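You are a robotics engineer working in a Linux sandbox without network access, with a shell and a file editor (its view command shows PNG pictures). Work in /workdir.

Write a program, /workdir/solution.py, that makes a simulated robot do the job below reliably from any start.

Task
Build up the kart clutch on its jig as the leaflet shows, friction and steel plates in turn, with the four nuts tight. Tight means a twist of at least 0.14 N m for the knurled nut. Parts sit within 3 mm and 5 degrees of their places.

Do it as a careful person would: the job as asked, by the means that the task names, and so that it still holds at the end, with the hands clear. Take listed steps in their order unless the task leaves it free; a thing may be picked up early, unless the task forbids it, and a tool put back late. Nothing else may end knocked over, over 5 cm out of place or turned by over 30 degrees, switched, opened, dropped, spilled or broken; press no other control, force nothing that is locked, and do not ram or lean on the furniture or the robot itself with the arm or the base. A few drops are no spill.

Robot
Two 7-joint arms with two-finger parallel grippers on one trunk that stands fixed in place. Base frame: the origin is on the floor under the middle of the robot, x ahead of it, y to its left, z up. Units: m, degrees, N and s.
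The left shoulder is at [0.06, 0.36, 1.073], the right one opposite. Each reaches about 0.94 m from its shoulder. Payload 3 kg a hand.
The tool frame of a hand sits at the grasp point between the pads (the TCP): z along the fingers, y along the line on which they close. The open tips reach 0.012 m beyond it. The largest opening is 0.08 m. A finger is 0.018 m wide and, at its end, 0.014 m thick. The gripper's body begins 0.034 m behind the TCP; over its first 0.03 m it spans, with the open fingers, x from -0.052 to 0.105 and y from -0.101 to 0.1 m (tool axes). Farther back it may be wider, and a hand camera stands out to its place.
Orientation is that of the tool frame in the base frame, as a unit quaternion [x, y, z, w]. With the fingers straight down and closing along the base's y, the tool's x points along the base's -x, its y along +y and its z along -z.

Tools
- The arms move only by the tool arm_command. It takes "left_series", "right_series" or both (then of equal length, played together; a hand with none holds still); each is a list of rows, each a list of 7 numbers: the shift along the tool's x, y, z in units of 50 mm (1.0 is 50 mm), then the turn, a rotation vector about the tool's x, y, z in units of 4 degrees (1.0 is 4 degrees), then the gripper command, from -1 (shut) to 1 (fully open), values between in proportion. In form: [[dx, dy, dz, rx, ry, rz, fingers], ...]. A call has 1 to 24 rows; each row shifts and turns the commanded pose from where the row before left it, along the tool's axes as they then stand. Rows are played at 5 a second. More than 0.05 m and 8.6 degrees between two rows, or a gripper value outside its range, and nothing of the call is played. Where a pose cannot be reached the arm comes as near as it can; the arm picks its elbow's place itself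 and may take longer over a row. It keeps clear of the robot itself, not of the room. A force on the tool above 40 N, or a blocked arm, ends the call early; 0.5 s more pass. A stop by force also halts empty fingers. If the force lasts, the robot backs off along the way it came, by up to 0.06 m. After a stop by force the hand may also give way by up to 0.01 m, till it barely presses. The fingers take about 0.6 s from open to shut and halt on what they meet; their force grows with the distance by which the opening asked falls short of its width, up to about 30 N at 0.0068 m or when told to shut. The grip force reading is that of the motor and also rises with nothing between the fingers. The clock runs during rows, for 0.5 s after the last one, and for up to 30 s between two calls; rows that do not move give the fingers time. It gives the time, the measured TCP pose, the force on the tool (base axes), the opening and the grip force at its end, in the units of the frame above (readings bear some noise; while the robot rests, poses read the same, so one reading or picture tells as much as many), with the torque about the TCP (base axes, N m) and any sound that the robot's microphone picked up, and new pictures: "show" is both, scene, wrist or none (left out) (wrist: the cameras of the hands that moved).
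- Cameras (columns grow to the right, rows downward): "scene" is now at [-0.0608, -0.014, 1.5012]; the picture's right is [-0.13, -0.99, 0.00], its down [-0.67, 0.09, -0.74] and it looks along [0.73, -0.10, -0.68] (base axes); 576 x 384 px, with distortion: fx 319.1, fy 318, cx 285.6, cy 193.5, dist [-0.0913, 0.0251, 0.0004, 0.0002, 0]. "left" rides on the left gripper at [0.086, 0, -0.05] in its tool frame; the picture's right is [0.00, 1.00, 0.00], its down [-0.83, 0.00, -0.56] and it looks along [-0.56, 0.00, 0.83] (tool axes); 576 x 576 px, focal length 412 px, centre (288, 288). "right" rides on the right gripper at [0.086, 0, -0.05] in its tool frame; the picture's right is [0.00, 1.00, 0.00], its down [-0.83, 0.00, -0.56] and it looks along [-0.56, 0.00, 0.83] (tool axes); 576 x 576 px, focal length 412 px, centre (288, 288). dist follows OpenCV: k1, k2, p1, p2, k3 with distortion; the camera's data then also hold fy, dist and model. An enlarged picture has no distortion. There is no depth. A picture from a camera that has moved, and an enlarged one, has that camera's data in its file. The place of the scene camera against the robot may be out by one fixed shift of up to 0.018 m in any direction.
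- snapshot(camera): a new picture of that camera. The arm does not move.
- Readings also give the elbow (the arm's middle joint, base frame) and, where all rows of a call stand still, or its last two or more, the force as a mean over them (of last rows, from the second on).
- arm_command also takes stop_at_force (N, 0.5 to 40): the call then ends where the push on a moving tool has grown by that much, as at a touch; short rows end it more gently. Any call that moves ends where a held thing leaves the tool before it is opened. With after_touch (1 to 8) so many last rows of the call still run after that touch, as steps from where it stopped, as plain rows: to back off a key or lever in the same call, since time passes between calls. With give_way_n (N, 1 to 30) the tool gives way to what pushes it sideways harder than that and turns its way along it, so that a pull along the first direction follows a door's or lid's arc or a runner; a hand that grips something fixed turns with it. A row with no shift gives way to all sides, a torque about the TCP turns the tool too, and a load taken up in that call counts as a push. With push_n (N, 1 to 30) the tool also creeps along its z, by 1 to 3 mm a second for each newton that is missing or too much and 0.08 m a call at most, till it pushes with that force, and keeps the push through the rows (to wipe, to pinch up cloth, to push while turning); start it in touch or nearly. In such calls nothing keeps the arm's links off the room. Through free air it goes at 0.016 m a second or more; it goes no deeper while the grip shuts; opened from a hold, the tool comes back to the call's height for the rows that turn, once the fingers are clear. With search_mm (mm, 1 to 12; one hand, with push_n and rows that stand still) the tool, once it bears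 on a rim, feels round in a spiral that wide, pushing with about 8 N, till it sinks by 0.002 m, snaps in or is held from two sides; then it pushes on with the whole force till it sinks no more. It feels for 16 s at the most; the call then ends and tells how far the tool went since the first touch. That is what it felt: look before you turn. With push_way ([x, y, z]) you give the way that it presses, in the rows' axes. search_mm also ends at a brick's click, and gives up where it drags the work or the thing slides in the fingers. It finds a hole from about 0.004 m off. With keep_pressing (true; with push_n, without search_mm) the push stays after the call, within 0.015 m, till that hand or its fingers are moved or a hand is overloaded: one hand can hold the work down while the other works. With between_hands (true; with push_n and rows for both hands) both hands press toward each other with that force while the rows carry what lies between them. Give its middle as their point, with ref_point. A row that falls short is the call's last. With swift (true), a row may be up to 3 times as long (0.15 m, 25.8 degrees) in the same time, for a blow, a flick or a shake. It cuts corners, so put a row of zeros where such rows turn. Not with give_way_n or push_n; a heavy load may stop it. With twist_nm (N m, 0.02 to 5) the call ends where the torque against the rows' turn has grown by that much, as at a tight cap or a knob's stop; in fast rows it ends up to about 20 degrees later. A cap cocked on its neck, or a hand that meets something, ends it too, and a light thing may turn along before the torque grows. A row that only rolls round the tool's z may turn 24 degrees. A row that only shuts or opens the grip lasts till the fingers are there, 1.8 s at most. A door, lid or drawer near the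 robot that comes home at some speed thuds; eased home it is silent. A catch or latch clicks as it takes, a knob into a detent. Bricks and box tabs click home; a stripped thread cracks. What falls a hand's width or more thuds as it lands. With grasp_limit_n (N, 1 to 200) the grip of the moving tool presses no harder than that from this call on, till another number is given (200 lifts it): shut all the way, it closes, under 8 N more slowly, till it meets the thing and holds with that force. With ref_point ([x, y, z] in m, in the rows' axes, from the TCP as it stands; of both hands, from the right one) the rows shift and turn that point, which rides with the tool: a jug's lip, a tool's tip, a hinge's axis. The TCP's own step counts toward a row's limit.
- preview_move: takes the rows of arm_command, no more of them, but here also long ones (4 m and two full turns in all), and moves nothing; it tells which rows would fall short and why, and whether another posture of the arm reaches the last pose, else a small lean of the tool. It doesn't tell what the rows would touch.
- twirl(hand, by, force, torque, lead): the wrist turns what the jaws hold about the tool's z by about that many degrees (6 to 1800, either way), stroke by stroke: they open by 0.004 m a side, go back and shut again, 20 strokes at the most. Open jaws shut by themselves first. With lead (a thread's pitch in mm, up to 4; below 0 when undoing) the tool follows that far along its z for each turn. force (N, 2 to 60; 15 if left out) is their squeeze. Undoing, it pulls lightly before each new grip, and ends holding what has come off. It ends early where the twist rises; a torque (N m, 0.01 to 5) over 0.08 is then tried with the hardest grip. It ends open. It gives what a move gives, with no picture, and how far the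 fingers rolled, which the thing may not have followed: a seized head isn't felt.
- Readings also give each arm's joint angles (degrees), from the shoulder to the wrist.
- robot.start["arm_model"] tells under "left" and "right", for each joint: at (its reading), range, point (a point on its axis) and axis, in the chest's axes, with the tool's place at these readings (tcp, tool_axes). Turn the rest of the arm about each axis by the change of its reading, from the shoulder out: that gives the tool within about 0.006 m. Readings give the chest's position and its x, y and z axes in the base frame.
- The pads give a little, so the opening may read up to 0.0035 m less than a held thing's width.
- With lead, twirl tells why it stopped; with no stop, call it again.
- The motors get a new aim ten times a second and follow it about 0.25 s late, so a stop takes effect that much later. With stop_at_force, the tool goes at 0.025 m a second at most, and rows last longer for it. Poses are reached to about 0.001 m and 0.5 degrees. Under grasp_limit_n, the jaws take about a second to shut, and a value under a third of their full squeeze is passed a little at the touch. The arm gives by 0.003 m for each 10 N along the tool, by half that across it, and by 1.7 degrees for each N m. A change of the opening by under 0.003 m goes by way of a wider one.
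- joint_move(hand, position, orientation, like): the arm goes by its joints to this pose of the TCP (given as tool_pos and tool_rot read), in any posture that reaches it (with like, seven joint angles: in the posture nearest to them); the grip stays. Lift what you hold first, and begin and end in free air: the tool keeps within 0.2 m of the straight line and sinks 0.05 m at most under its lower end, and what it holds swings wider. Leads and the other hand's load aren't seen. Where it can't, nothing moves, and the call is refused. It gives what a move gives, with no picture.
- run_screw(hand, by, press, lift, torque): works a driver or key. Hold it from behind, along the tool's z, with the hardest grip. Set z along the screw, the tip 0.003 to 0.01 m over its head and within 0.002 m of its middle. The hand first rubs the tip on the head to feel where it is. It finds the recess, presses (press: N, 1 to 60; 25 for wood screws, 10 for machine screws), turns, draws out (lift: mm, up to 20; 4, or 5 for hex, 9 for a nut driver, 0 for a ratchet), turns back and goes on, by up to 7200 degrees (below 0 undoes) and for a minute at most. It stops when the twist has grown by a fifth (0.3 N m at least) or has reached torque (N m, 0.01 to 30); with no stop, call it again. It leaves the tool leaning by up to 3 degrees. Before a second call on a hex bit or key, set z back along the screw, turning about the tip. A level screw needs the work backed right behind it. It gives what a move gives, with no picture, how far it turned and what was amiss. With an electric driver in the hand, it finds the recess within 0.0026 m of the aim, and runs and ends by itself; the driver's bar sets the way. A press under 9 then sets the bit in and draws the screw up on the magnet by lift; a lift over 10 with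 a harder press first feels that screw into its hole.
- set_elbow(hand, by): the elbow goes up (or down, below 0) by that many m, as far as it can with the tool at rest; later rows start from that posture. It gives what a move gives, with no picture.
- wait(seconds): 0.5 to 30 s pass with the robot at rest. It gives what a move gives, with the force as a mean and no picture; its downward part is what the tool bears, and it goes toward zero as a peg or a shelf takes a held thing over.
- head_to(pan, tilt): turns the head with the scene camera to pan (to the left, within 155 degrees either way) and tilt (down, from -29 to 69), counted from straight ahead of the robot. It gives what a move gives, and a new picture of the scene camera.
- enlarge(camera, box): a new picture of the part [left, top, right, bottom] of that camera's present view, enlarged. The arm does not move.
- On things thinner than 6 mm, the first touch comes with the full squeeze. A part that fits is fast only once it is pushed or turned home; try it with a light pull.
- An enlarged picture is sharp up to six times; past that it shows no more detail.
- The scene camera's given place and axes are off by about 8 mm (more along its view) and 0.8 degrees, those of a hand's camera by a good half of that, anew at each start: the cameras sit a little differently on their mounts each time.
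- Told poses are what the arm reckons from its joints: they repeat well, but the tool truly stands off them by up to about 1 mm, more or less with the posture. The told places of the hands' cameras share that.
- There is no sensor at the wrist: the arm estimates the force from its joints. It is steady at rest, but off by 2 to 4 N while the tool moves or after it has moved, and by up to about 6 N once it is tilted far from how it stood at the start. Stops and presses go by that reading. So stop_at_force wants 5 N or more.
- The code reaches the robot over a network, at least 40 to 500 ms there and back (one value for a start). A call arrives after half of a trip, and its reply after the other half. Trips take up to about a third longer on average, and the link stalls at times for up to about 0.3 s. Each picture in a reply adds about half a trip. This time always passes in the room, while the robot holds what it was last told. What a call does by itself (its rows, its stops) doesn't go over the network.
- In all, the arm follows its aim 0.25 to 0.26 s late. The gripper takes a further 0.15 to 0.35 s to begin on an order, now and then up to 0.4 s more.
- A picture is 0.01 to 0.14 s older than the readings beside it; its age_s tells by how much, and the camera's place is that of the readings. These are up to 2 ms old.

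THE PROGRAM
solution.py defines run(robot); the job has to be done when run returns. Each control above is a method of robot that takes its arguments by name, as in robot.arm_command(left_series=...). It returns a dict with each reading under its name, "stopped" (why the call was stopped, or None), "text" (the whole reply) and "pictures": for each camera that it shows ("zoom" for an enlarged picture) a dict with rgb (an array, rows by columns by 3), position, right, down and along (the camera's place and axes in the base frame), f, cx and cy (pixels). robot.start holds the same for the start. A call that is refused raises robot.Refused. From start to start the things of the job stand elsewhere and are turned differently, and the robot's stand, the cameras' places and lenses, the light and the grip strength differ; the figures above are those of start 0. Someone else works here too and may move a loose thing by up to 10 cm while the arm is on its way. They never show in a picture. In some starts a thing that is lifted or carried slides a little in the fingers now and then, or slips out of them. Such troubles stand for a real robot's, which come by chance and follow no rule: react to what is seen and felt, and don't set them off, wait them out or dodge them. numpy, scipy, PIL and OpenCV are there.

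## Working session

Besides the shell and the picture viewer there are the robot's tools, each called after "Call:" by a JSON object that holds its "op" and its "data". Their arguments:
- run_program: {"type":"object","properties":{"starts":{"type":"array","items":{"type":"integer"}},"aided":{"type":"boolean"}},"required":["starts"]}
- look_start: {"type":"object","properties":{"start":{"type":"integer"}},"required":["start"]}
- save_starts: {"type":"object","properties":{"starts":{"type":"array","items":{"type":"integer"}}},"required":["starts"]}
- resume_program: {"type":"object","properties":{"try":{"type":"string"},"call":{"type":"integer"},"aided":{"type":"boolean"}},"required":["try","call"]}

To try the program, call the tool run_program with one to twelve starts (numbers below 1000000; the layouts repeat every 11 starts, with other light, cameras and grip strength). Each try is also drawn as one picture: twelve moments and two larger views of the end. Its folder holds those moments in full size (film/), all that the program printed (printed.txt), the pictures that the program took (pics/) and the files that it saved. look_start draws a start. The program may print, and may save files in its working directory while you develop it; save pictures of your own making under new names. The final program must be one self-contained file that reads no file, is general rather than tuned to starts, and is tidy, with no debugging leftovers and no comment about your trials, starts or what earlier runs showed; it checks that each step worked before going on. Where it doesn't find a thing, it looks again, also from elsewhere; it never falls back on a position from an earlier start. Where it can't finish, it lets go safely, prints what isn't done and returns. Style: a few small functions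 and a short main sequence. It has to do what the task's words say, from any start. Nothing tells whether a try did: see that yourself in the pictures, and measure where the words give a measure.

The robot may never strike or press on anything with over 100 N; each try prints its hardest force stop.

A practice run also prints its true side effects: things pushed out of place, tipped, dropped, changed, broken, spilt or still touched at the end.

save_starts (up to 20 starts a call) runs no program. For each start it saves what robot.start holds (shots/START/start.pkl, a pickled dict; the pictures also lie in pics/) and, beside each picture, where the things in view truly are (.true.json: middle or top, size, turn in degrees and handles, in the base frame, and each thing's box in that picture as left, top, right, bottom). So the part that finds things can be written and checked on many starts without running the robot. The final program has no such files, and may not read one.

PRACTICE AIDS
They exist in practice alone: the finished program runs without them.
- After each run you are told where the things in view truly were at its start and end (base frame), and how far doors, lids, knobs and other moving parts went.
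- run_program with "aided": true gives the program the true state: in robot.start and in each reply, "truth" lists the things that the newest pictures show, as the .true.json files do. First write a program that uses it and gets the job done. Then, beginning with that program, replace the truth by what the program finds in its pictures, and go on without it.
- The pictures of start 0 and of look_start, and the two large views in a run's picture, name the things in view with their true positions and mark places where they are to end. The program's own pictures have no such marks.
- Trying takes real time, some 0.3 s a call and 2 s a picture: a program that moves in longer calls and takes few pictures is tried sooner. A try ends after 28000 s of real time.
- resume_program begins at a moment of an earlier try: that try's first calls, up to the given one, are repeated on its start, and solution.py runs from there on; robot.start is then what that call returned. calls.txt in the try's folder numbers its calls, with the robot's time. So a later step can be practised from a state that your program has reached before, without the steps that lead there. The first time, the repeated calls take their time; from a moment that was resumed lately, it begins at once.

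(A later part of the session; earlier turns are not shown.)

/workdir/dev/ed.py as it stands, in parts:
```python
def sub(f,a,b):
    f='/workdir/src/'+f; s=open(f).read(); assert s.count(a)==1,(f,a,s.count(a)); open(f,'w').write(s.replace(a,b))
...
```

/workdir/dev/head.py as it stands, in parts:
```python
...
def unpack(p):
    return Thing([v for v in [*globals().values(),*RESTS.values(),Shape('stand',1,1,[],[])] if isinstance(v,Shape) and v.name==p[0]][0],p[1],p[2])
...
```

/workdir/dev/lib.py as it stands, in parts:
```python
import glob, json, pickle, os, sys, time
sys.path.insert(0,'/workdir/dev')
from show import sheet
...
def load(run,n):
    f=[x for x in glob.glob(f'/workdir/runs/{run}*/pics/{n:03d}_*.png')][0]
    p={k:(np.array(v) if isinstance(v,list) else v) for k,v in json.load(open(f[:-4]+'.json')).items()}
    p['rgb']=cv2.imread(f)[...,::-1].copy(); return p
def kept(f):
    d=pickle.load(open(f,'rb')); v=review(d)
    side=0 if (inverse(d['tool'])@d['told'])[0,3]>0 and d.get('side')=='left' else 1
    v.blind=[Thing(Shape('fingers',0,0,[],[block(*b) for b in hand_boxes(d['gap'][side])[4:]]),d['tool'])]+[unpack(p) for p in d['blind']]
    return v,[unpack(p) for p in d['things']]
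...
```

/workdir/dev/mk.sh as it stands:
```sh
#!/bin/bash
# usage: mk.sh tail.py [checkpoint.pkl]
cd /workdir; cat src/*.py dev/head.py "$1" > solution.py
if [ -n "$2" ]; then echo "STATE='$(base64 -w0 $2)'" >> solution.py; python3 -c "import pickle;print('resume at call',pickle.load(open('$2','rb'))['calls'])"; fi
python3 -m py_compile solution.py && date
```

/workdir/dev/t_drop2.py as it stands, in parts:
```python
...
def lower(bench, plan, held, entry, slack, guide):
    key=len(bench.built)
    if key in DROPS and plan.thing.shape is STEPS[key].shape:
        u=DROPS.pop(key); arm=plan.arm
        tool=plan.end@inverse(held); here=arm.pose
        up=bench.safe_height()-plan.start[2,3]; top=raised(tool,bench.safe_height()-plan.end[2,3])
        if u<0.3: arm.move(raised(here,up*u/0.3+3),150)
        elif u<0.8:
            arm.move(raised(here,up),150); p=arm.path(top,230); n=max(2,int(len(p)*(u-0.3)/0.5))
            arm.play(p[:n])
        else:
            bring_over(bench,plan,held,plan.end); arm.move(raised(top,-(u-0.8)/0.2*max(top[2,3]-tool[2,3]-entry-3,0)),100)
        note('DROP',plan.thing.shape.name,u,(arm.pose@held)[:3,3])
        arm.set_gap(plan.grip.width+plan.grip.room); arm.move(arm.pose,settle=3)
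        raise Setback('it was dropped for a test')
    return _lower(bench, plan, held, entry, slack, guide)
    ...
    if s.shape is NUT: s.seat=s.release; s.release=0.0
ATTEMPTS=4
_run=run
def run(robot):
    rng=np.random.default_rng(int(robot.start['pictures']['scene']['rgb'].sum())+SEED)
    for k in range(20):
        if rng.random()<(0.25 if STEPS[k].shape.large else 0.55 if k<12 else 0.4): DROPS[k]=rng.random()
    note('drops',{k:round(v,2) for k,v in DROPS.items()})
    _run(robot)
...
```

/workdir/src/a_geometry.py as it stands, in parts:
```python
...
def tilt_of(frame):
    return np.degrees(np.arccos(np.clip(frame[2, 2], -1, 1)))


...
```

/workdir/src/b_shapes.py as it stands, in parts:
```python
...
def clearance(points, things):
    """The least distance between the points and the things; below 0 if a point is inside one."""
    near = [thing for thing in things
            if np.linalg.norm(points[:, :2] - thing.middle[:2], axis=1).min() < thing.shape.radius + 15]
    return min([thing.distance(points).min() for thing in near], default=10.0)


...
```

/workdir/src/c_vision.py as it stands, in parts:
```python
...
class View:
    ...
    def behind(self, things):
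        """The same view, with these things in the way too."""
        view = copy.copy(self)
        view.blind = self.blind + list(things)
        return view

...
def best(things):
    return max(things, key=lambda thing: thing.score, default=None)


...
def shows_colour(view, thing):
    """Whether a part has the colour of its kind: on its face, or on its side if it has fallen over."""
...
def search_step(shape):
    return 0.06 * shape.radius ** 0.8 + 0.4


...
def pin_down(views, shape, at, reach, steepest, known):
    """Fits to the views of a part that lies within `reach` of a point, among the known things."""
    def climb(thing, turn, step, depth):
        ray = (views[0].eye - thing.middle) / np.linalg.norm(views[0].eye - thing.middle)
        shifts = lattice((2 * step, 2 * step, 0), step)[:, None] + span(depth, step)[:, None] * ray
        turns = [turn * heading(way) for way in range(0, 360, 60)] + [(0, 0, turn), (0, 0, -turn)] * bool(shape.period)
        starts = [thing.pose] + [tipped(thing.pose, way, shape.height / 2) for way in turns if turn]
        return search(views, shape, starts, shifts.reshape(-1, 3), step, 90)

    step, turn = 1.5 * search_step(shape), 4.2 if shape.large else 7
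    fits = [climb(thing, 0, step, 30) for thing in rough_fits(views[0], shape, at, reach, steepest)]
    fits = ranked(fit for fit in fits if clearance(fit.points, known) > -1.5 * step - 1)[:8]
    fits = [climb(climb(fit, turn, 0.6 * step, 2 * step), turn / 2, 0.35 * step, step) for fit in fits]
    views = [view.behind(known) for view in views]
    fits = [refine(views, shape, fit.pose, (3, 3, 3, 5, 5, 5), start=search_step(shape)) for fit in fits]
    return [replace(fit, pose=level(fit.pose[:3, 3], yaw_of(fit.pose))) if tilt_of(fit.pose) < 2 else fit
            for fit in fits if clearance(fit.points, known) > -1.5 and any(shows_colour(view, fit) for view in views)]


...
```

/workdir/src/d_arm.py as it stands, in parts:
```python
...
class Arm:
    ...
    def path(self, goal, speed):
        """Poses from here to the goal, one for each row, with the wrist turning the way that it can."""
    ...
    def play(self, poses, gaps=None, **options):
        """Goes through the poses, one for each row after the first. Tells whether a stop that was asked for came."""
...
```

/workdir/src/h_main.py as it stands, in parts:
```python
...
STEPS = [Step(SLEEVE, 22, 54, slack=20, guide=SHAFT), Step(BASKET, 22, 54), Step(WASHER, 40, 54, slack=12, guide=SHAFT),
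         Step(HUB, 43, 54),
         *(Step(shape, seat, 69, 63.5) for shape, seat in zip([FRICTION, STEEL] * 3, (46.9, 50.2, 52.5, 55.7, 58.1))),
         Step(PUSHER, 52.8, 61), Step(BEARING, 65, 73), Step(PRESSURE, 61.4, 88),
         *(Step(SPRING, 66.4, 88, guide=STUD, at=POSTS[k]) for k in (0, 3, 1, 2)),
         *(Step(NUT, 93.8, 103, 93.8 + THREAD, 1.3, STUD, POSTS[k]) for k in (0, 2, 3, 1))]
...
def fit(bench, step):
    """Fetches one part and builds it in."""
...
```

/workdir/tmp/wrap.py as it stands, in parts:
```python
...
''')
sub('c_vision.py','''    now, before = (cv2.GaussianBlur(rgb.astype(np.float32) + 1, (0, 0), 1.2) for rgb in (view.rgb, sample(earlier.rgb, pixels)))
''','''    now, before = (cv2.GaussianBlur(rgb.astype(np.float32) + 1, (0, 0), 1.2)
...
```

```bash
cd /workdir && cat > tmp/e.py <<'EOF'
import sys; sys.path.insert(0,'/workdir/dev')
from ed import *
sub('c_vision.py','''    step, turn = 1.5 * search_step(shape), 4.2 if shape.large else 7
''','''    def polish(thing):
        passes = [thing]
        for start in search_step(shape) * np.array([1, 2, 2, 2, 1]):
            passes.append(refine(views, shape, passes[-1].pose, (3, 3, 3, 5, 5, 5), start=start))
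        return best(passes[1:])

    step, turn = 1.5 * search_step(shape), 4.2 if shape.large else 7
''')
sub('c_vision.py','''    fits = [refine(views, shape, fit.pose, (3, 3, 3, 5, 5, 5), start=search_step(shape)) for fit in fits]
''','''    fits = [polish(fit) for fit in fits]
''')
EOF
python3 tmp/e.py; cat > dev/regress2.py <<'EOF'
exec(open('/workdir/dev/lib.py').read())
import random,inspect
cases=[]
for d in sorted(glob.glob('/workdir/runs/03[12]_*')):
    for l in open(d+'/log.txt'):
        w=l.split()
        if len(w)>3 and w[3]=='examined':
            fs=sorted(glob.glob(f"{d}/k{int(w[0][1:]):04d}_*.pkl"))
            if fs: cases.append((d[-11:],fs,l))
random.seed(1); random.shuffle(cases)
cases=[c for c in cases if 'tilt 0.0' not in c[2]][int(sys.argv[1])::2]
_refine=refine; LOGS=[]
def refine(*a,**k):
    r=_refine(*a,**k); LOGS.append(r); return r
T=time.time()
for run,fs,l in cases:
    if time.time()-T>330: break
    d=pickle.load(open(fs[0],'rb'))
    if 'at' not in d: continue
    try: views=[kept(f)[0] for f in fs]; shape=unpack((d['shape'],0,0)).shape; known=[unpack(p) for p in d['known']]
    except Exception as e: continue
    LOGS.clear(); t0=time.time()
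    new=best(pin_down(views,shape,np.array(d['at']),d['reach'],shape.steepest,known))
    vs=[v.behind(known) for v in views]
    old=best(f for f in LOGS[::5] if clearance(f.points, known) > -1.5 and any(shows_colour(v, f) for v in vs))
    tr=d['truth']; tr=tr['things'] if isinstance(tr,dict) else tr or []
    def err(f):
        c=[np.linalg.norm(np.array(x['centre'])*1000-f.middle) for x in tr if x['name']==shape.name]
        return f'q{f.score:.2f} t{tilt_of(f.pose):3.0f} e{min(c,default=999):5.1f}'
    print(run,fs[0][-12:-8],f'{shape.name:16s}',err(old) if old else 'none',' -> ',err(new) if new else 'none',round(time.time()-t0),flush=True)
EOF
(python3 dev/regress2.py 0 > tmp/rg0.txt 2>&1 & python3 dev/regress2.py 1 > tmp/rg1.txt 2>&1; wait); cat tmp/rg0.txt tmp/rg1.txt | sort -k3,4
```

```text
032_start56 0123 bronze sleeve    q0.64 t 90 e  0.9  ->  q0.64 t 90 e  0.9 9
031_start43 0290 clutch spring    q0.43 t 96 e103.3  ->  q0.43 t 96 e103.4 8
031_start45 0570 clutch spring    q0.53 t 52 e114.3  ->  q0.56 t 52 e113.8 10
031_start45 0740 clutch spring    q0.43 t 94 e 92.0  ->  q0.43 t 92 e 92.1 11
032_start47 0500 clutch spring    q0.36 t 94 e 93.6  ->  q0.36 t 94 e 93.5 10
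032_start47 0597 clutch spring    q0.62 t 87 e  1.5  ->  q0.62 t 87 e  1.6 9
032_start47 0609 clutch spring    q0.58 t 87 e  1.4  ->  q0.58 t 87 e  1.4 10
032_start47 0641 clutch spring    q0.57 t 90 e  1.3  ->  q0.57 t 90 e  1.3 9
032_start51 0595 clutch spring    q0.42 t 17 e100.0  ->  q0.43 t 20 e 99.1 9
032_start51 0603 clutch spring    q0.49 t 56 e 94.2  ->  q0.49 t 56 e 94.2 9
032_start51 0735 clutch spring    q0.73 t 88 e  1.1  ->  q0.73 t 88 e  1.1 10
032_start52 0658 clutch spring    q0.37 t 98 e 70.9  ->  q0.37 t 98 e 70.9 10
032_start52 0686 clutch spring    q0.46 t 52 e 79.7  ->  q0.46 t 52 e 79.7 10
032_start52 0690 clutch spring    q0.60 t 92 e  2.5  ->  q0.60 t 92 e  2.5 10
032_start52 0726 clutch spring    q0.36 t 20 e136.8  ->  q0.36 t 20 e136.8 10
032_start52 0730 clutch spring    q0.59 t 93 e  2.9  ->  q0.60 t 87 e  2.5 9
032_start52 0776 clutch spring    q0.38 t 79 e124.8  ->  q0.43 t 76 e123.4 10
032_start52 0780 clutch spring    q0.35 t 16 e142.3  ->  q0.35 t 16 e142.3 10
032_start52 0788 clutch spring    q0.60 t 92 e  2.4  ->  q0.60 t 93 e  2.3 9
032_start53 0078 clutch spring    q0.38 t 46 e 74.3  ->  q0.39 t 49 e 74.6 7
032_start55 0636 clutch spring    q0.48 t 55 e 89.6  ->  q0.48 t 55 e 89.6 10
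032_start55 0652 clutch spring    q0.24 t 86 e114.7  ->  q0.34 t 81 e113.7 9
032_start55 0697 clutch spring    q0.43 t 78 e 78.6  ->  q0.43 t 77 e 78.9 9
032_start55 0845 clutch spring    q0.42 t 89 e 69.1  ->  q0.42 t 89 e 69.1 11
032_start55 0911 clutch spring    q0.69 t 48 e 87.8  ->  q0.69 t 48 e 88.0 11
032_start55 0931 clutch spring    q0.67 t 89 e  1.3  ->  q0.68 t 93 e  1.2 9
032_start55 0957 clutch spring    q0.44 t 96 e100.7  ->  q0.45 t 96 e100.8 9
032_start55 0981 clutch spring    q0.39 t 14 e119.8  ->  q0.39 t 14 e119.8 10
032_start55 0993 clutch spring    q0.70 t 92 e  1.5  ->  q0.70 t 92 e  1.4 9
031_start40 0186 friction plate   q0.77 t 10 e  0.7  ->  q0.77 t 10 e  0.8 17
031_start43 0242 friction plate   q0.48 t 23 e  1.5  ->  q0.58 t 22 e  1.3 27
031_start42 0486 knurled nut      q0.43 t 52 e999.0  ->  q0.44 t 52 e999.0 19
031_start42 0490 knurled nut      q0.41 t 98 e999.0  ->  q0.41 t 98 e999.0 18
031_start41 0279 pusher           none  ->  none 5
031_start41 0345 pusher           none  ->  none 4
031_start41 0385 pusher           none  ->  none 6
031_start42 0440 pusher           none  ->  none 11
031_start44 0317 pusher           none  ->  none 3
031_start44 0371 pusher           none  ->  none 8
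031_start44 0415 pusher           none  ->  none 9
032_start48 0452 pusher           none  ->  none 5
032_start48 0502 pusher           none  ->  q0.33 t 71 e999.0 7
032_start56 0470 pusher           none  ->  none 3
031_start40 0445 pusher           q0.00 t120 e139.9  ->  q0.00 t120 e139.9 11
031_start41 0303 pusher           q0.00 t120 e999.0  ->  q0.00 t120 e999.0 9
031_start42 0428 pusher           q0.00 t116 e 82.2  ->  q0.00 t116 e 82.2 9
031_start44 0325 pusher           q0.00 t 77 e102.9  ->  q0.00 t 77 e102.9 6
031_start44 0537 pusher           q0.00 t102 e103.3  ->  q0.00 t102 e103.3 8
032_start48 0369 pusher           q0.09 t150 e999.0  ->  q0.09 t150 e999.0 12
031_start44 0407 pusher           q0.28 t 64 e 91.9  ->  q0.33 t 69 e 92.3 10
032_start48 0414 pusher           q0.29 t111 e 34.5  ->  q0.33 t109 e 34.7 5
031_start41 0438 pusher           q0.45 t142 e  0.6  ->  q0.45 t142 e  0.6 17
031_start44 0387 pusher           q0.45 t120 e  1.6  ->  q0.45 t116 e  2.1 17
031_start41 0365 pusher           q0.47 t143 e  0.6  ->  q0.48 t141 e  1.1 16
031_start41 0496 pusher           q0.47 t140 e  1.0  ->  q0.47 t140 e  0.6 17
031_start42 0416 pusher           q0.47 t141 e  1.9  ->  q0.48 t141 e  1.8 16
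031_start41 0512 pusher           q0.49 t 58 e999.0  ->  q0.49 t 58 e999.0 12
031_start41 0458 pusher           q0.50 t 60 e999.0  ->  q0.50 t 60 e999.0 10
031_start46 0357 pusher           q0.71 t124 e287.9  ->  q0.71 t 57 e284.7 13
031_start43 0343 steel plate      none  ->  none 19
031_start43 0351 steel plate      none  ->  none 12
031_start43 0384 steel plate      q0.83 t 42 e  1.5  ->  q0.83 t 42 e  1.6 12
032_start50 0223 steel plate      q0.77 t 22 e  0.9  ->  q0.77 t 22 e  0.9 19
032_start49 0157 thrust washer    none  ->  q0.34 t 44 e  9.9 7
```

```bash
cd /workdir && python3 - <<'EOF'
s=open('dev/t_drop2.py').read()
s=s.replace('''            arm.play(p[:n])
''','''            q=p[:n+3]; arm.play(q,[arm.asked_gap]*(n-2)+[plan.grip.width+plan.grip.room]*(len(q)-n+1))
''')
s=s.replace("(0.25 if STEPS[k].shape.large else 0.55 if k<12 else 0.4)","[.35,.7,.4,.6,.2,.2,.2,.2,.2,.6,.4,.6,.3,.3,.3,.3,.3,.3,.3,.3][k]").replace('SEED=3','SEED=4').replace('ATTEMPTS=4','ATTEMPTS=5')
open('dev/t_drop3.py','w').write(s)
EOF
cp -r src src_034; bash dev/mk.sh dev/t_drop3.py
```

```text
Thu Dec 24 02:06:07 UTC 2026
```

Call:
{"op": "run_program", "data": {"starts": [67,68,69,70,71,72,73,74,75,76], "aided": true}}

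```text
start 67: the program ran to its end; ended at 1859 s after 781 calls; force stops 1, the hardest at 40 N; side effects: none; picture: runs/034_start67/film.png
truly, at the start (base frame, m): bronze sleeve middle [0.756, -0.086, 0.749], turned -73.0 degrees; clutch basket middle [0.87, -0.35, 0.763], turned -84.0 degrees; thrust washer middle [0.732, -0.291, 0.75], turned -90.0 degrees; clutch hub middle [0.866, -0.579, 0.77], turned -93.0 degrees; friction plate middle [0.689, 0.057, 0.754], turned -77.0 degrees; steel plate middle [0.683, -0.403, 0.753], turned -82.0 degrees; friction plate middle [0.654, 0.213, 0.754], turned -77.0 degrees; steel plate middle [0.706, -0.562, 0.753], turned -82.0 degrees; friction plate middle [0.845, 0.188, 0.754], turned -88.0 degrees; pusher middle [0.723, -0.135, 0.758], turned -90.0 degrees; release bearing middle [0.743, -0.224, 0.744], turned -67.0 degrees; pressure plate middle [0.851, 0.028, 0.76], turned -88.0 degrees; clutch spring middle [0.724, -0.042, 0.754], turned -66.0 degrees; clutch spring middle [0.67, -0.117, 0.754], turned -107.0 degrees; clutch spring middle [0.71, -0.085, 0.754], turned -81.0 degrees; clutch spring middle [0.651, -0.158, 0.754], turned -99.0 degrees
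truly, at the end (base frame, m): bronze sleeve middle [0.835, -0.17, 0.771], turned -177.0 degrees; clutch basket middle [0.835, -0.17, 0.785], turned -45.0 degrees; clutch hub middle [0.835, -0.17, 0.813], turned -1.0 degrees; friction plate middle [0.835, -0.17, 0.789], turned -90.0 degrees; friction plate middle [0.835, -0.17, 0.794], turned -91.0 degrees; steel plate middle [0.834, -0.17, 0.797], turned -90.0 degrees; friction plate middle [0.835, -0.17, 0.8], turned -91.0 degrees; pusher middle [0.835, -0.17, 0.803], turned -30.0 degrees; release bearing middle [0.835, -0.17, 0.809], turned -81.0 degrees; pressure plate middle [0.835, -0.17, 0.809], turned -90.0 degrees; clutch spring middle [0.854, -0.151, 0.82], turned -51.0 degrees; clutch spring middle [0.853, -0.19, 0.82], turned -78.0 degrees; clutch spring middle [0.816, -0.15, 0.82], turned -141.0 degrees; clutch spring middle [0.815, -0.189, 0.82], turned 63.0 degrees; knurled nut middle [0.816, -0.15, 0.845], turned -63.0 degrees; knurled nut middle [0.854, -0.189, 0.845], turned -61.0 degrees
Looking again, as it was dropped for a test.
Looking again, as the right arm was stopped in row 1 (right hand): the force on the tool passed its limit at 40 N (the readings are from after the stop); the commanded pose is now the measured one.
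Looking again, as the right arm was stopped in row 5 (right hand): the held thing left the tool; the commanded pose is now the measured one.
Looking again, as it was dropped for a test.
Looking again, as it was dropped for a test.
Looking again, as it was dropped for a test.
Looking again, as the right arm was stopped in row 1 (right hand): the held thing left the tool; the commanded pose is now the measured one.
Looking again, as it was dropped for a test.
The clutch is built up and its four nuts are tight.

start 68: the program ran to its end; ended at 1149 s after 453 calls; force stops 4, the hardest at 40 N; side effects: none; picture: runs/034_start68/film.png
truly, at the start (base frame, m): bronze sleeve middle [0.731, -0.071, 0.749], turned -73.0 degrees; clutch basket middle [0.852, -0.343, 0.763], turned -108.0 degrees; thrust washer middle [0.72, -0.24, 0.75], turned -90.0 degrees; clutch hub middle [0.913, -0.535, 0.77], turned -54.0 degrees; friction plate middle [0.652, 0.036, 0.754], turned -96.0 degrees; steel plate middle [0.661, -0.356, 0.753], turned -83.0 degrees; friction plate middle [0.669, 0.196, 0.754], turned -96.0 degrees; steel plate middle [0.68, -0.515, 0.753], turned -83.0 degrees; friction plate middle [0.839, 0.177, 0.754], turned -83.0 degrees; pusher middle [0.713, -0.123, 0.758], turned -90.0 degrees; release bearing middle [0.709, -0.176, 0.744], turned -81.0 degrees; pressure plate middle [0.859, 0.018, 0.76], turned -83.0 degrees; clutch spring middle [0.672, -0.08, 0.754], turned -95.0 degrees; clutch spring middle [0.746, -0.015, 0.754], turned -94.0 degrees; clutch spring middle [0.657, -0.187, 0.754], turned -82.0 degrees; clutch spring middle [0.749, -0.173, 0.754], turned -80.0 degrees
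truly, at the end (base frame, m): bronze sleeve middle [0.835, -0.17, 0.771], turned -88.0 degrees; clutch basket middle [0.834, -0.17, 0.785], turned -90.0 degrees; clutch hub middle [0.835, -0.17, 0.813], turned -90.0 degrees; friction plate middle [0.834, -0.171, 0.789], turned -90.0 degrees; friction plate middle [0.835, -0.171, 0.794], turned -90.0 degrees; steel plate middle [0.771, -0.317, 0.741], turned -89.0 degrees; friction plate middle [0.839, 0.177, 0.754], turned -83.0 degrees; release bearing middle [0.709, -0.176, 0.744], turned -81.0 degrees; pressure plate middle [0.859, 0.018, 0.76], turned -83.0 degrees; clutch spring middle [0.672, -0.08, 0.754], turned -95.0 degrees; clutch spring middle [0.746, -0.015, 0.754], turned -94.0 degrees; clutch spring middle [0.657, -0.187, 0.754], turned -82.0 degrees; clutch spring middle [0.655, -0.251, 0.754], turned -80.0 degrees; knurled nut middle [0.634, -0.094, 0.745], turned -89.0 degrees; knurled nut middle [0.596, -0.156, 0.745], turned -86.0 degrees; knurled nut middle [0.618, -0.212, 0.745], turned -96.0 degrees
Looking again, as it was dropped for a test.
Looking again, as it was dropped for a test.
Looking again, as it was dropped for a test.
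Looking again, as it was dropped for a test.
Looking again, as the right arm was stopped in row 1 (right hand): the force on the tool passed its limit at 40 N (the readings are from after the stop); the commanded pose is now the measured one.
Looking again, as the right arm was stopped in row 1 (right hand): the force on the tool passed its limit at 40 N (the readings are from after the stop); the commanded pose is now the measured one.
Looking again, as the right arm was stopped in row 1 (right hand): the force on the tool passed its limit at 40 N (the readings are from after the stop); the commanded pose is now the measured one.
Looking again, as the fingers missed the steel plate.
Stopped, as the steel plate could not be built in. Not done: steel plate, friction plate, pusher, release bearing, pressure plate, clutch spring, clutch spring, clutch spring, clutch spring, knurled nut, knurled nut, knurled nut, knurled nut

start 69: the program ran to its end; ended at 2191 s after 859 calls; force stops 0; side effects: none; picture: runs/034_start69/film.png
truly, at the start (base frame, m): bronze sleeve middle [0.862, -0.079, 0.749], turned -98.0 degrees; clutch basket middle [0.856, -0.326, 0.763], turned -121.0 degrees; thrust washer middle [0.723, -0.244, 0.75], turned -79.0 degrees; clutch hub middle [0.86, -0.579, 0.77], turned -75.0 degrees; friction plate middle [0.679, 0.044, 0.754], turned -81.0 degrees; steel plate middle [0.647, -0.385, 0.753], turned -87.0 degrees; friction plate middle [0.653, 0.202, 0.754], turned -81.0 degrees; steel plate middle [0.655, -0.545, 0.753], turned -87.0 degrees; friction plate middle [0.82, 0.239, 0.754], turned -82.0 degrees; pusher middle [0.718, -0.106, 0.758], turned -86.0 degrees; release bearing middle [0.788, -0.074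, 0.744], turned -59.0 degrees; pressure plate middle [0.843, 0.081, 0.76], turned -82.0 degrees; clutch spring middle [0.718, -0.173, 0.754], turned -101.0 degrees; clutch spring middle [0.665, -0.127, 0.754], turned -75.0 degrees; clutch spring middle [0.655, -0.215, 0.754], turned -81.0 degrees; clutch spring middle [0.678, -0.167, 0.754], turned -109.0 degrees
truly, at the end (base frame, m): bronze sleeve middle [0.835, -0.17, 0.771], turned -176.0 degrees; clutch basket middle [0.834, -0.17, 0.785], turned -90.0 degrees; clutch hub middle [0.835, -0.17, 0.813], turned 0.0 degrees; friction plate middle [0.834, -0.17, 0.789], turned -89.0 degrees; friction plate middle [0.834, -0.17, 0.794], turned -89.0 degrees; friction plate middle [0.834, -0.17, 0.8], turned -90.0 degrees; pusher middle [0.835, -0.169, 0.803], turned 44.0 degrees; release bearing middle [0.835, -0.17, 0.809], turned -103.0 degrees; pressure plate middle [0.835, -0.17, 0.809], turned -90.0 degrees; clutch spring middle [0.816, -0.15, 0.82], turned -90.0 degrees; clutch spring middle [0.816, -0.189, 0.82], turned -46.0 degrees; clutch spring middle [0.854, -0.151, 0.82], turned -52.0 degrees; clutch spring middle [0.854, -0.189, 0.82], turned -110.0 degrees; knurled nut middle [0.854, -0.189, 0.845], turned -76.0 degrees; knurled nut middle [0.815, -0.189, 0.845], turned -122.0 degrees; knurled nut middle [0.854, -0.15, 0.845], turned -75.0 degrees
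Looking again, as it was dropped for a test.
Looking again, as it was dropped for a test.
Looking again, as it was dropped for a test.
Looking again, as it was dropped for a test.
Looking again, as it was dropped for a test.
Looking again, as it was dropped for a test.
The clutch is built up and its four nuts are tight.

start 70: the program ran to its end; ended at 1510 s after 681 calls; force stops 0; side effects: none; picture: runs/034_start70/film.png
truly, at the start (base frame, m): bronze sleeve middle [0.727, -0.073, 0.749], turned -102.0 degrees; clutch basket middle [0.847, -0.317, 0.763], turned -107.0 degrees; thrust washer middle [0.72, -0.24, 0.75], turned -90.0 degrees; clutch hub middle [0.832, -0.515, 0.77], turned -59.0 degrees; friction plate middle [0.722, 0.057, 0.754], turned -81.0 degrees; steel plate middle [0.664, -0.374, 0.753], turned -87.0 degrees; friction plate middle [0.697, 0.215, 0.754], turned -81.0 degrees; steel plate middle [0.671, -0.534, 0.753], turned -87.0 degrees; friction plate middle [0.881, 0.205, 0.754], turned -91.0 degrees; pusher middle [0.735, -0.133, 0.758], turned -86.0 degrees; release bearing middle [0.713, -0.185, 0.744], turned -92.0 degrees; pressure plate middle [0.879, 0.045, 0.76], turned -91.0 degrees; clutch spring middle [0.677, -0.08, 0.754], turned -81.0 degrees; clutch spring middle [0.671, -0.152, 0.754], turned -67.0 degrees; clutch spring middle [0.651, -0.19, 0.754], turned -80.0 degrees; clutch spring middle [0.658, -0.253, 0.754], turned -82.0 degrees
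truly, at the end (base frame, m): bronze sleeve middle [0.835, -0.171, 0.771], turned -117.0 degrees; clutch basket middle [0.835, -0.171, 0.785], turned -90.0 degrees; clutch hub middle [0.835, -0.171, 0.813], turned 0.0 degrees; friction plate middle [0.834, -0.171, 0.789], turned -90.0 degrees; friction plate middle [0.835, -0.171, 0.794], turned -90.0 degrees; friction plate middle [0.835, -0.171, 0.8], turned -90.0 degrees; pusher middle [0.835, -0.17, 0.803], turned -100.0 degrees; release bearing middle [0.835, -0.17, 0.809], turned -151.0 degrees; pressure plate middle [0.835, -0.17, 0.809], turned 1.0 degrees; clutch spring middle [0.816, -0.152, 0.82], turned -80.0 degrees; clutch spring middle [0.855, -0.191, 0.82], turned -37.0 degrees; clutch spring middle [0.854, -0.151, 0.82], turned -57.0 degrees; clutch spring middle [0.815, -0.191, 0.82], turned 119.0 degrees; knurled nut middle [0.816, -0.151, 0.845], turned -91.0 degrees; knurled nut middle [0.816, -0.19, 0.845], turned -106.0 degrees; knurled nut middle [0.855, -0.19, 0.845], turned -61.0 degrees
Looking again, as it was dropped for a test.
Looking again, as it was dropped for a test.
Looking again, as it was dropped for a test.
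Looking again, as it was dropped for a test.
Looking again, as it was dropped for a test.
Looking again, as the right arm was stopped in row 1 (right hand): the held thing left the tool; the commanded pose is now the measured one.
Looking again, as the right arm was stopped in row 8 (right hand): the held thing left the tool; the commanded pose is now the measured one.
Looking again, as it was dropped for a test.
The clutch is built up and its four nuts are tight.

start 71: the program ran to its end; ended at 1439 s after 645 calls; force stops 0; side effects: none; picture: runs/034_start71/film.png
truly, at the start (base frame, m): bronze sleeve middle [0.708, -0.049, 0.749], turned -74.0 degrees; clutch basket middle [0.856, -0.36, 0.763], turned -64.0 degrees; thrust washer middle [0.727, -0.249, 0.75], turned -98.0 degrees; clutch hub middle [0.817, -0.551, 0.77], turned -112.0 degrees; friction plate middle [0.677, 0.074, 0.754], turned -92.0 degrees; steel plate middle [0.639, -0.39, 0.753], turned -90.0 degrees; friction plate middle [0.682, 0.233, 0.754], turned -92.0 degrees; steel plate middle [0.639, -0.55, 0.753], turned -90.0 degrees; friction plate middle [0.833, 0.135, 0.754], turned -80.0 degrees; pusher middle [0.716, -0.12, 0.758], turned -76.0 degrees; release bearing middle [0.739, -0.185, 0.744], turned -94.0 degrees; pressure plate middle [0.862, -0.023, 0.76], turned -80.0 degrees; clutch spring middle [0.652, -0.032, 0.754], turned -96.0 degrees; clutch spring middle [0.662, -0.12, 0.754], turned -91.0 degrees; clutch spring middle [0.752, -0.074, 0.754], turned -88.0 degrees; clutch spring middle [0.725, -0.371, 0.754], turned -116.0 degrees
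truly, at the end (base frame, m): bronze sleeve middle [0.835, -0.17, 0.771], turned -88.0 degrees; clutch basket middle [0.835, -0.169, 0.785], turned -45.0 degrees; clutch hub middle [0.835, -0.17, 0.813], turned -89.0 degrees; friction plate middle [0.834, -0.169, 0.789], turned -90.0 degrees; friction plate middle [0.834, -0.169, 0.794], turned -90.0 degrees; friction plate middle [0.834, -0.169, 0.8], turned -90.0 degrees; pusher middle [0.835, -0.17, 0.803], turned -104.0 degrees; release bearing middle [0.835, -0.17, 0.809], turned -108.0 degrees; pressure plate middle [0.835, -0.17, 0.809], turned -179.0 degrees; clutch spring middle [0.854, -0.188, 0.82], turned -80.0 degrees; clutch spring middle [0.814, -0.151, 0.82], turned -164.0 degrees; clutch spring middle [0.816, -0.19, 0.82], turned -27.0 degrees; clutch spring middle [0.853, -0.15, 0.82], turned -69.0 degrees; knurled nut middle [0.854, -0.15, 0.845], turned -134.0 degrees; knurled nut middle [0.816, -0.19, 0.845], turned -74.0 degrees; knurled nut middle [0.815, -0.151, 0.845], turned -75.0 degrees
Looking again, as it was dropped for a test.
Looking again, as it was dropped for a test.
Looking again, as it was dropped for a test.
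Looking again, as it was dropped for a test.
Looking again, as it was dropped for a test.
Looking again, as it was dropped for a test.
Looking again, as it was dropped for a test.
Looking again, as it was dropped for a test.
The clutch is built up and its four nuts are tight.

start 72: the program ran to its end; ended at 1652 s after 592 calls; force stops 0; side effects: none; picture: runs/034_start72/film.png
truly, at the start (base frame, m): bronze sleeve middle [0.749, -0.043, 0.749], turned -124.0 degrees; clutch basket middle [0.863, -0.356, 0.763], turned -72.0 degrees; thrust washer middle [0.735, -0.31, 0.75], turned -95.0 degrees; clutch hub middle [0.839, -0.536, 0.77], turned -98.0 degrees; friction plate middle [0.644, 0.044, 0.754], turned -94.0 degrees; steel plate middle [0.637, -0.358, 0.753], turned -89.0 degrees; friction plate middle [0.655, 0.204, 0.754], turned -94.0 degrees; steel plate middle [0.64, -0.518, 0.753], turned -89.0 degrees; friction plate middle [0.843, 0.176, 0.754], turned -90.0 degrees; pusher middle [0.725, -0.129, 0.758], turned -87.0 degrees; release bearing middle [0.728, -0.238, 0.744], turned -103.0 degrees; pressure plate middle [0.842, 0.016, 0.76], turned -90.0 degrees; clutch spring middle [0.681, -0.088, 0.754], turned -85.0 degrees; clutch spring middle [0.68, -0.133, 0.754], turned -58.0 degrees; clutch spring middle [0.781, -0.092, 0.754], turned -74.0 degrees; clutch spring middle [0.675, -0.247, 0.754], turned -113.0 degrees
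truly, at the end (base frame, m): bronze sleeve middle [0.835, -0.17, 0.771], turned -137.0 degrees; clutch basket middle [0.836, -0.17, 0.785], turned -44.0 degrees; clutch hub middle [0.835, -0.171, 0.813], turned 0.0 degrees; friction plate middle [0.835, -0.17, 0.789], turned -90.0 degrees; friction plate middle [0.836, -0.17, 0.794], turned -90.0 degrees; steel plate middle [0.836, -0.171, 0.797], turned -89.0 degrees; friction plate middle [0.835, -0.17, 0.8], turned -89.0 degrees; pusher middle [0.709, -0.151, 0.75], turned -141.0 degrees; release bearing middle [0.728, -0.238, 0.744], turned -103.0 degrees; pressure plate middle [0.842, 0.016, 0.76], turned -90.0 degrees; clutch spring middle [0.681, -0.088, 0.754], turned -85.0 degrees; clutch spring middle [0.755, -0.37, 0.754], turned -90.0 degrees; clutch spring middle [0.675, -0.247, 0.754], turned -113.0 degrees; knurled nut middle [0.625, -0.072, 0.745], turned -77.0 degrees; knurled nut middle [0.607, -0.133, 0.745], turned -123.0 degrees; knurled nut middle [0.627, -0.196, 0.745], turned -99.0 degrees
Looking again, as it was dropped for a test.
Looking again, as it was dropped for a test.
Looking again, as it was dropped for a test.
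Looking again, as it was dropped for a test.
Looking again, as it was dropped for a test.
Looking again, as it was dropped for a test.
Looking again, as it was dropped for a test.
Looking again, as the fingers met something beside the pusher.
Looking again, as the fingers missed the pusher.
Looking again, as the fingers missed the pusher.
Looking again, as the fingers missed the pusher.
Stopped, as the pusher could not be built in. Not done: pusher, release bearing, pressure plate, clutch spring, clutch spring, clutch spring, clutch spring, knurled nut, knurled nut, knurled nut, knurled nut

start 73: the program ran to its end; ended at 2126 s after 823 calls; force stops 0; side effects: none; picture: runs/034_start73/film.png
truly, at the start (base frame, m): bronze sleeve middle [0.747, -0.079, 0.749], turned -83.0 degrees; clutch basket middle [0.89, -0.363, 0.763], turned -103.0 degrees; thrust washer middle [0.72, -0.292, 0.75], turned -113.0 degrees; clutch hub middle [0.878, -0.526, 0.77], turned -112.0 degrees; friction plate middle [0.656, 0.052, 0.754], turned -95.0 degrees; steel plate middle [0.661, -0.415, 0.753], turned -67.0 degrees; friction plate middle [0.669, 0.211, 0.754], turned -95.0 degrees; steel plate middle [0.722, -0.562, 0.753], turned -67.0 degrees; friction plate middle [0.827, 0.143, 0.754], turned -84.0 degrees; pusher middle [0.724, -0.14, 0.758], turned -94.0 degrees; release bearing middle [0.747, -0.194, 0.744], turned -57.0 degrees; pressure plate middle [0.844, -0.016, 0.76], turned -84.0 degrees; clutch spring middle [0.679, -0.07, 0.754], turned -75.0 degrees; clutch spring middle [0.675, -0.13, 0.754], turned -70.0 degrees; clutch spring middle [0.663, -0.2, 0.754], turned -89.0 degrees; clutch spring middle [0.667, -0.271,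 0.754], turned -109.0 degrees
truly, at the end (base frame, m): bronze sleeve middle [0.835, -0.17, 0.771], turned -69.0 degrees; clutch basket middle [0.835, -0.169, 0.785], turned -92.0 degrees; clutch hub middle [0.835, -0.17, 0.813], turned -90.0 degrees; friction plate middle [0.835, -0.17, 0.789], turned -92.0 degrees; friction plate middle [0.835, -0.17, 0.794], turned -92.0 degrees; steel plate middle [0.835, -0.171, 0.797], turned -90.0 degrees; friction plate middle [0.835, -0.169, 0.8], turned -92.0 degrees; pusher middle [0.835, -0.17, 0.803], turned -109.0 degrees; release bearing middle [0.835, -0.17, 0.809], turned -68.0 degrees; pressure plate middle [0.835, -0.17, 0.809], turned -90.0 degrees; clutch spring middle [0.854, -0.151, 0.82], turned -60.0 degrees; clutch spring middle [0.854, -0.189, 0.82], turned -39.0 degrees; clutch spring middle [0.815, -0.189, 0.82], turned 116.0 degrees; clutch spring middle [0.815, -0.151, 0.82], turned -95.0 degrees; knurled nut middle [0.855, -0.189, 0.845], turned -60.0 degrees; knurled nut middle [0.816, -0.189, 0.845], turned -99.0 degrees
Looking again, as the right arm was stopped in row 7 (right hand): the held thing left the tool; the commanded pose is now the measured one.
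Looking again, as the clutch basket is not where it was.
Looking again, as it was dropped for a test.
Looking again, as it was dropped for a test.
Looking again, as it was dropped for a test.
Looking again, as it was dropped for a test.
Looking again, as it was dropped for a test.
Looking again, as it was dropped for a test.
Looking again, as it was dropped for a test.
Looking again, as it was dropped for a test.
Looking again, as it was dropped for a test.
The clutch is built up and its four nuts are tight.

start 74: the program ran to its end; ended at 4115 s after 1352 calls; force stops 0; side effects: none; picture: runs/034_start74/film.png
truly, at the start (base frame, m): bronze sleeve middle [0.722, -0.087, 0.749], turned -82.0 degrees; clutch basket middle [0.835, -0.337, 0.763], turned -108.0 degrees; thrust washer middle [0.718, -0.25, 0.75], turned -95.0 degrees; clutch hub middle [0.832, -0.507, 0.77], turned -64.0 degrees; friction plate middle [0.665, 0.014, 0.754], turned -87.0 degrees; steel plate middle [0.677, -0.424, 0.753], turned -90.0 degrees; friction plate middle [0.657, 0.174, 0.754], turned -87.0 degrees; steel plate middle [0.676, -0.584, 0.753], turned -90.0 degrees; friction plate middle [0.828, 0.167, 0.754], turned -92.0 degrees; pusher middle [0.735, -0.135, 0.758], turned -85.0 degrees; release bearing middle [0.709, -0.183, 0.744], turned -87.0 degrees; pressure plate middle [0.822, 0.007, 0.76], turned -92.0 degrees; clutch spring middle [0.672, -0.107, 0.754], turned -93.0 degrees; clutch spring middle [0.661, -0.15, 0.754], turned -90.0 degrees; clutch spring middle [0.671, -0.208, 0.754], turned -94.0 degrees; clutch spring middle [0.7, -0.308, 0.754], turned -104.0 degrees
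truly, at the end (base frame, m): clutch basket middle [0.835, -0.171, 0.785], turned -90.0 degrees; clutch hub middle [0.835, -0.17, 0.813], turned 0.0 degrees; friction plate middle [0.835, -0.17, 0.789], turned -89.0 degrees; friction plate middle [0.835, -0.171, 0.794], turned -90.0 degrees; friction plate middle [0.835, -0.171, 0.8], turned -90.0 degrees; pusher middle [0.835, -0.171, 0.803], turned -105.0 degrees; release bearing middle [0.835, -0.17, 0.809], turned -102.0 degrees; pressure plate middle [0.835, -0.17, 0.809], turned -90.0 degrees; clutch spring middle [0.854, -0.19, 0.82], turned -60.0 degrees; clutch spring middle [0.816, -0.151, 0.82], turned 21.0 degrees; clutch spring middle [0.836, -0.129, 0.815], turned 168.0 degrees; clutch spring middle [0.854, -0.151, 0.82], turned -59.0 degrees; knurled nut middle [0.601, -0.097, 0.745], turned -75.0 degrees; knurled nut middle [0.618, -0.144, 0.745], turned -76.0 degrees; knurled nut middle [0.634, -0.186, 0.745], turned -98.0 degrees; knurled nut middle [0.595, -0.238, 0.745], turned -80.0 degrees
Looking again, as it was dropped for a test.
Looking again, as the fingers missed the steel plate.
Looking again, as it was dropped for a test.
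Looking again, as the fingers met something beside the pusher.
Looking again, as it was dropped for a test.
Looking again, as it was dropped for a test.
Looking again, as the right arm was stopped in row 8 (right hand): the held thing left the tool; the commanded pose is now the measured one.
Looking again, as it was dropped for a test.
Looking again, as the fingers met something beside the clutch spring.
Looking again, as the fingers met something beside the clutch spring.
Looking again, as the clutch spring is not where it was.
Looking again, as the fingers missed the clutch spring.
Looking again, as the clutch spring is not where it was.
Looking again, as the fingers missed the clutch spring.
Looking again, as the fingers missed the clutch spring.
Stopped, as the clutch spring could not be built in. Not done: clutch spring, knurled nut, knurled nut, knurled nut, knurled nut

start 75: the program ran to its end; ended at 1575 s after 633 calls; force stops 0; side effects: none; picture: runs/034_start75/film.png
truly, at the start (base frame, m): bronze sleeve middle [0.755, -0.089, 0.749], turned -96.0 degrees; clutch basket middle [0.811, -0.394, 0.763], turned -86.0 degrees; thrust washer middle [0.724, -0.258, 0.75], turned -87.0 degrees; clutch hub middle [0.819, -0.534, 0.77], turned -91.0 degrees; friction plate middle [0.67, 0.019, 0.754], turned -88.0 degrees; steel plate middle [0.651, -0.384, 0.753], turned -93.0 degrees; friction plate middle [0.665, 0.179, 0.754], turned -88.0 degrees; steel plate middle [0.643, -0.544, 0.753], turned -93.0 degrees; friction plate middle [0.826, 0.167, 0.754], turned -78.0 degrees; pusher middle [0.725, -0.142, 0.758], turned -90.0 degrees; release bearing middle [0.751, -0.192, 0.744], turned -92.0 degrees; pressure plate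 middle [0.861, 0.011, 0.76], turned -78.0 degrees; clutch spring middle [0.653, -0.101, 0.754], turned -113.0 degrees; clutch spring middle [0.792, -0.267, 0.754], turned -100.0 degrees; clutch spring middle [0.671, -0.167, 0.754], turned -110.0 degrees; clutch spring middle [0.652, -0.27, 0.754], turned -82.0 degrees
truly, at the end (base frame, m): bronze sleeve middle [0.835, -0.17, 0.771], turned -34.0 degrees; clutch basket middle [0.835, -0.169, 0.785], turned -91.0 degrees; clutch hub middle [0.835, -0.17, 0.813], turned 90.0 degrees; friction plate middle [0.836, -0.169, 0.789], turned -45.0 degrees; friction plate middle [0.835, -0.17, 0.794], turned -91.0 degrees; friction plate middle [0.836, -0.169, 0.8], turned -46.0 degrees; pusher middle [0.834, -0.17, 0.803], turned -105.0 degrees; release bearing middle [0.834, -0.17, 0.809], turned -91.0 degrees; pressure plate middle [0.834, -0.17, 0.809], turned -90.0 degrees; clutch spring middle [0.815, -0.15, 0.82], turned -114.0 degrees; clutch spring middle [0.815, -0.189, 0.82], turned -66.0 degrees; clutch spring middle [0.855, -0.151, 0.82], turned -80.0 degrees; clutch spring middle [0.854, -0.19, 0.82], turned -53.0 degrees; knurled nut middle [0.854, -0.189, 0.845], turned -58.0 degrees; knurled nut middle [0.815, -0.151, 0.845], turned -90.0 degrees; knurled nut middle [0.815, -0.19, 0.845], turned -106.0 degrees
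Looking again, as it was dropped for a test.
Looking again, as it was dropped for a test.
Looking again, as it was dropped for a test.
Looking again, as it was dropped for a test.
Looking again, as it was dropped for a test.
Looking again, as it was dropped for a test.
The clutch is built up and its four nuts are tight.

start 76: the program ran to its end; ended at 916 s after 289 calls; force stops 0; side effects: none; picture: runs/034_start76/film.png
truly, at the start (base frame, m): bronze sleeve middle [0.754, -0.092, 0.749], turned -107.0 degrees; clutch basket middle [0.856, -0.385, 0.763], turned -89.0 degrees; thrust washer middle [0.72, -0.24, 0.75], turned -90.0 degrees; clutch hub middle [0.881, -0.56, 0.77], turned -92.0 degrees; friction plate middle [0.658, 0.022, 0.754], turned -91.0 degrees; steel plate middle [0.646, -0.351, 0.753], turned -79.0 degrees; friction plate middle [0.659, 0.182, 0.754], turned -91.0 degrees; steel plate middle [0.675, -0.508, 0.753], turned -79.0 degrees; friction plate middle [0.826, 0.158, 0.754], turned -92.0 degrees; pusher middle [0.721, -0.141, 0.758], turned -93.0 degrees; release bearing middle [0.725, -0.188, 0.744], turned -90.0 degrees; pressure plate middle [0.821, -0.002, 0.76], turned -92.0 degrees; clutch spring middle [0.697, -0.097, 0.754], turned -112.0 degrees; clutch spring middle [0.676, -0.155, 0.754], turned -103.0 degrees; clutch spring middle [0.782, -0.295, 0.754], turned -66.0 degrees; clutch spring middle [0.669, -0.235, 0.754], turned -80.0 degrees
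truly, at the end (base frame, m): bronze sleeve middle [0.835, -0.17, 0.771], turned -41.0 degrees; clutch basket middle [0.835, -0.17, 0.785], turned -53.0 degrees; thrust washer middle [0.802, -0.182, 0.779], turned -97.0 degrees; clutch hub middle [0.881, -0.56, 0.77], turned -92.0 degrees; friction plate middle [0.658, 0.022, 0.754], turned -91.0 degrees; steel plate middle [0.646, -0.351, 0.753], turned -79.0 degrees; friction plate middle [0.659, 0.182, 0.754], turned -91.0 degrees; steel plate middle [0.675, -0.508, 0.753], turned -79.0 degrees; friction plate middle [0.826, 0.158, 0.754], turned -92.0 degrees; release bearing middle [0.735, -0.411, 0.744], turned -150.0 degrees; pressure plate middle [0.821, -0.002, 0.76], turned -92.0 degrees; clutch spring middle [0.697, -0.097, 0.754], turned -112.0 degrees; clutch spring middle [0.782, -0.295, 0.754], turned -66.0 degrees; clutch spring middle [0.669, -0.235, 0.754], turned -80.0 degrees; knurled nut middle [0.613, -0.105, 0.745], turned -81.0 degrees; knurled nut middle [0.588, -0.176, 0.745], turned -90.0 degrees
Looking again, as it was dropped for a test.
Looking again, as the thrust washer is out of reach.
Looking again, as the fingers met something beside the thrust washer.
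Looking again, as the fingers met something beside the thrust washer.
Looking again, as the fingers met something beside the thrust washer.
Stopped, as the thrust washer could not be built in. Not done: thrust washer, clutch hub, friction plate, steel plate, friction plate, steel plate, friction plate, pusher, release bearing, pressure plate, clutch spring, clutch spring, clutch spring, clutch spring, knurled nut, knurled nut, knurled nut, knurled nut
```

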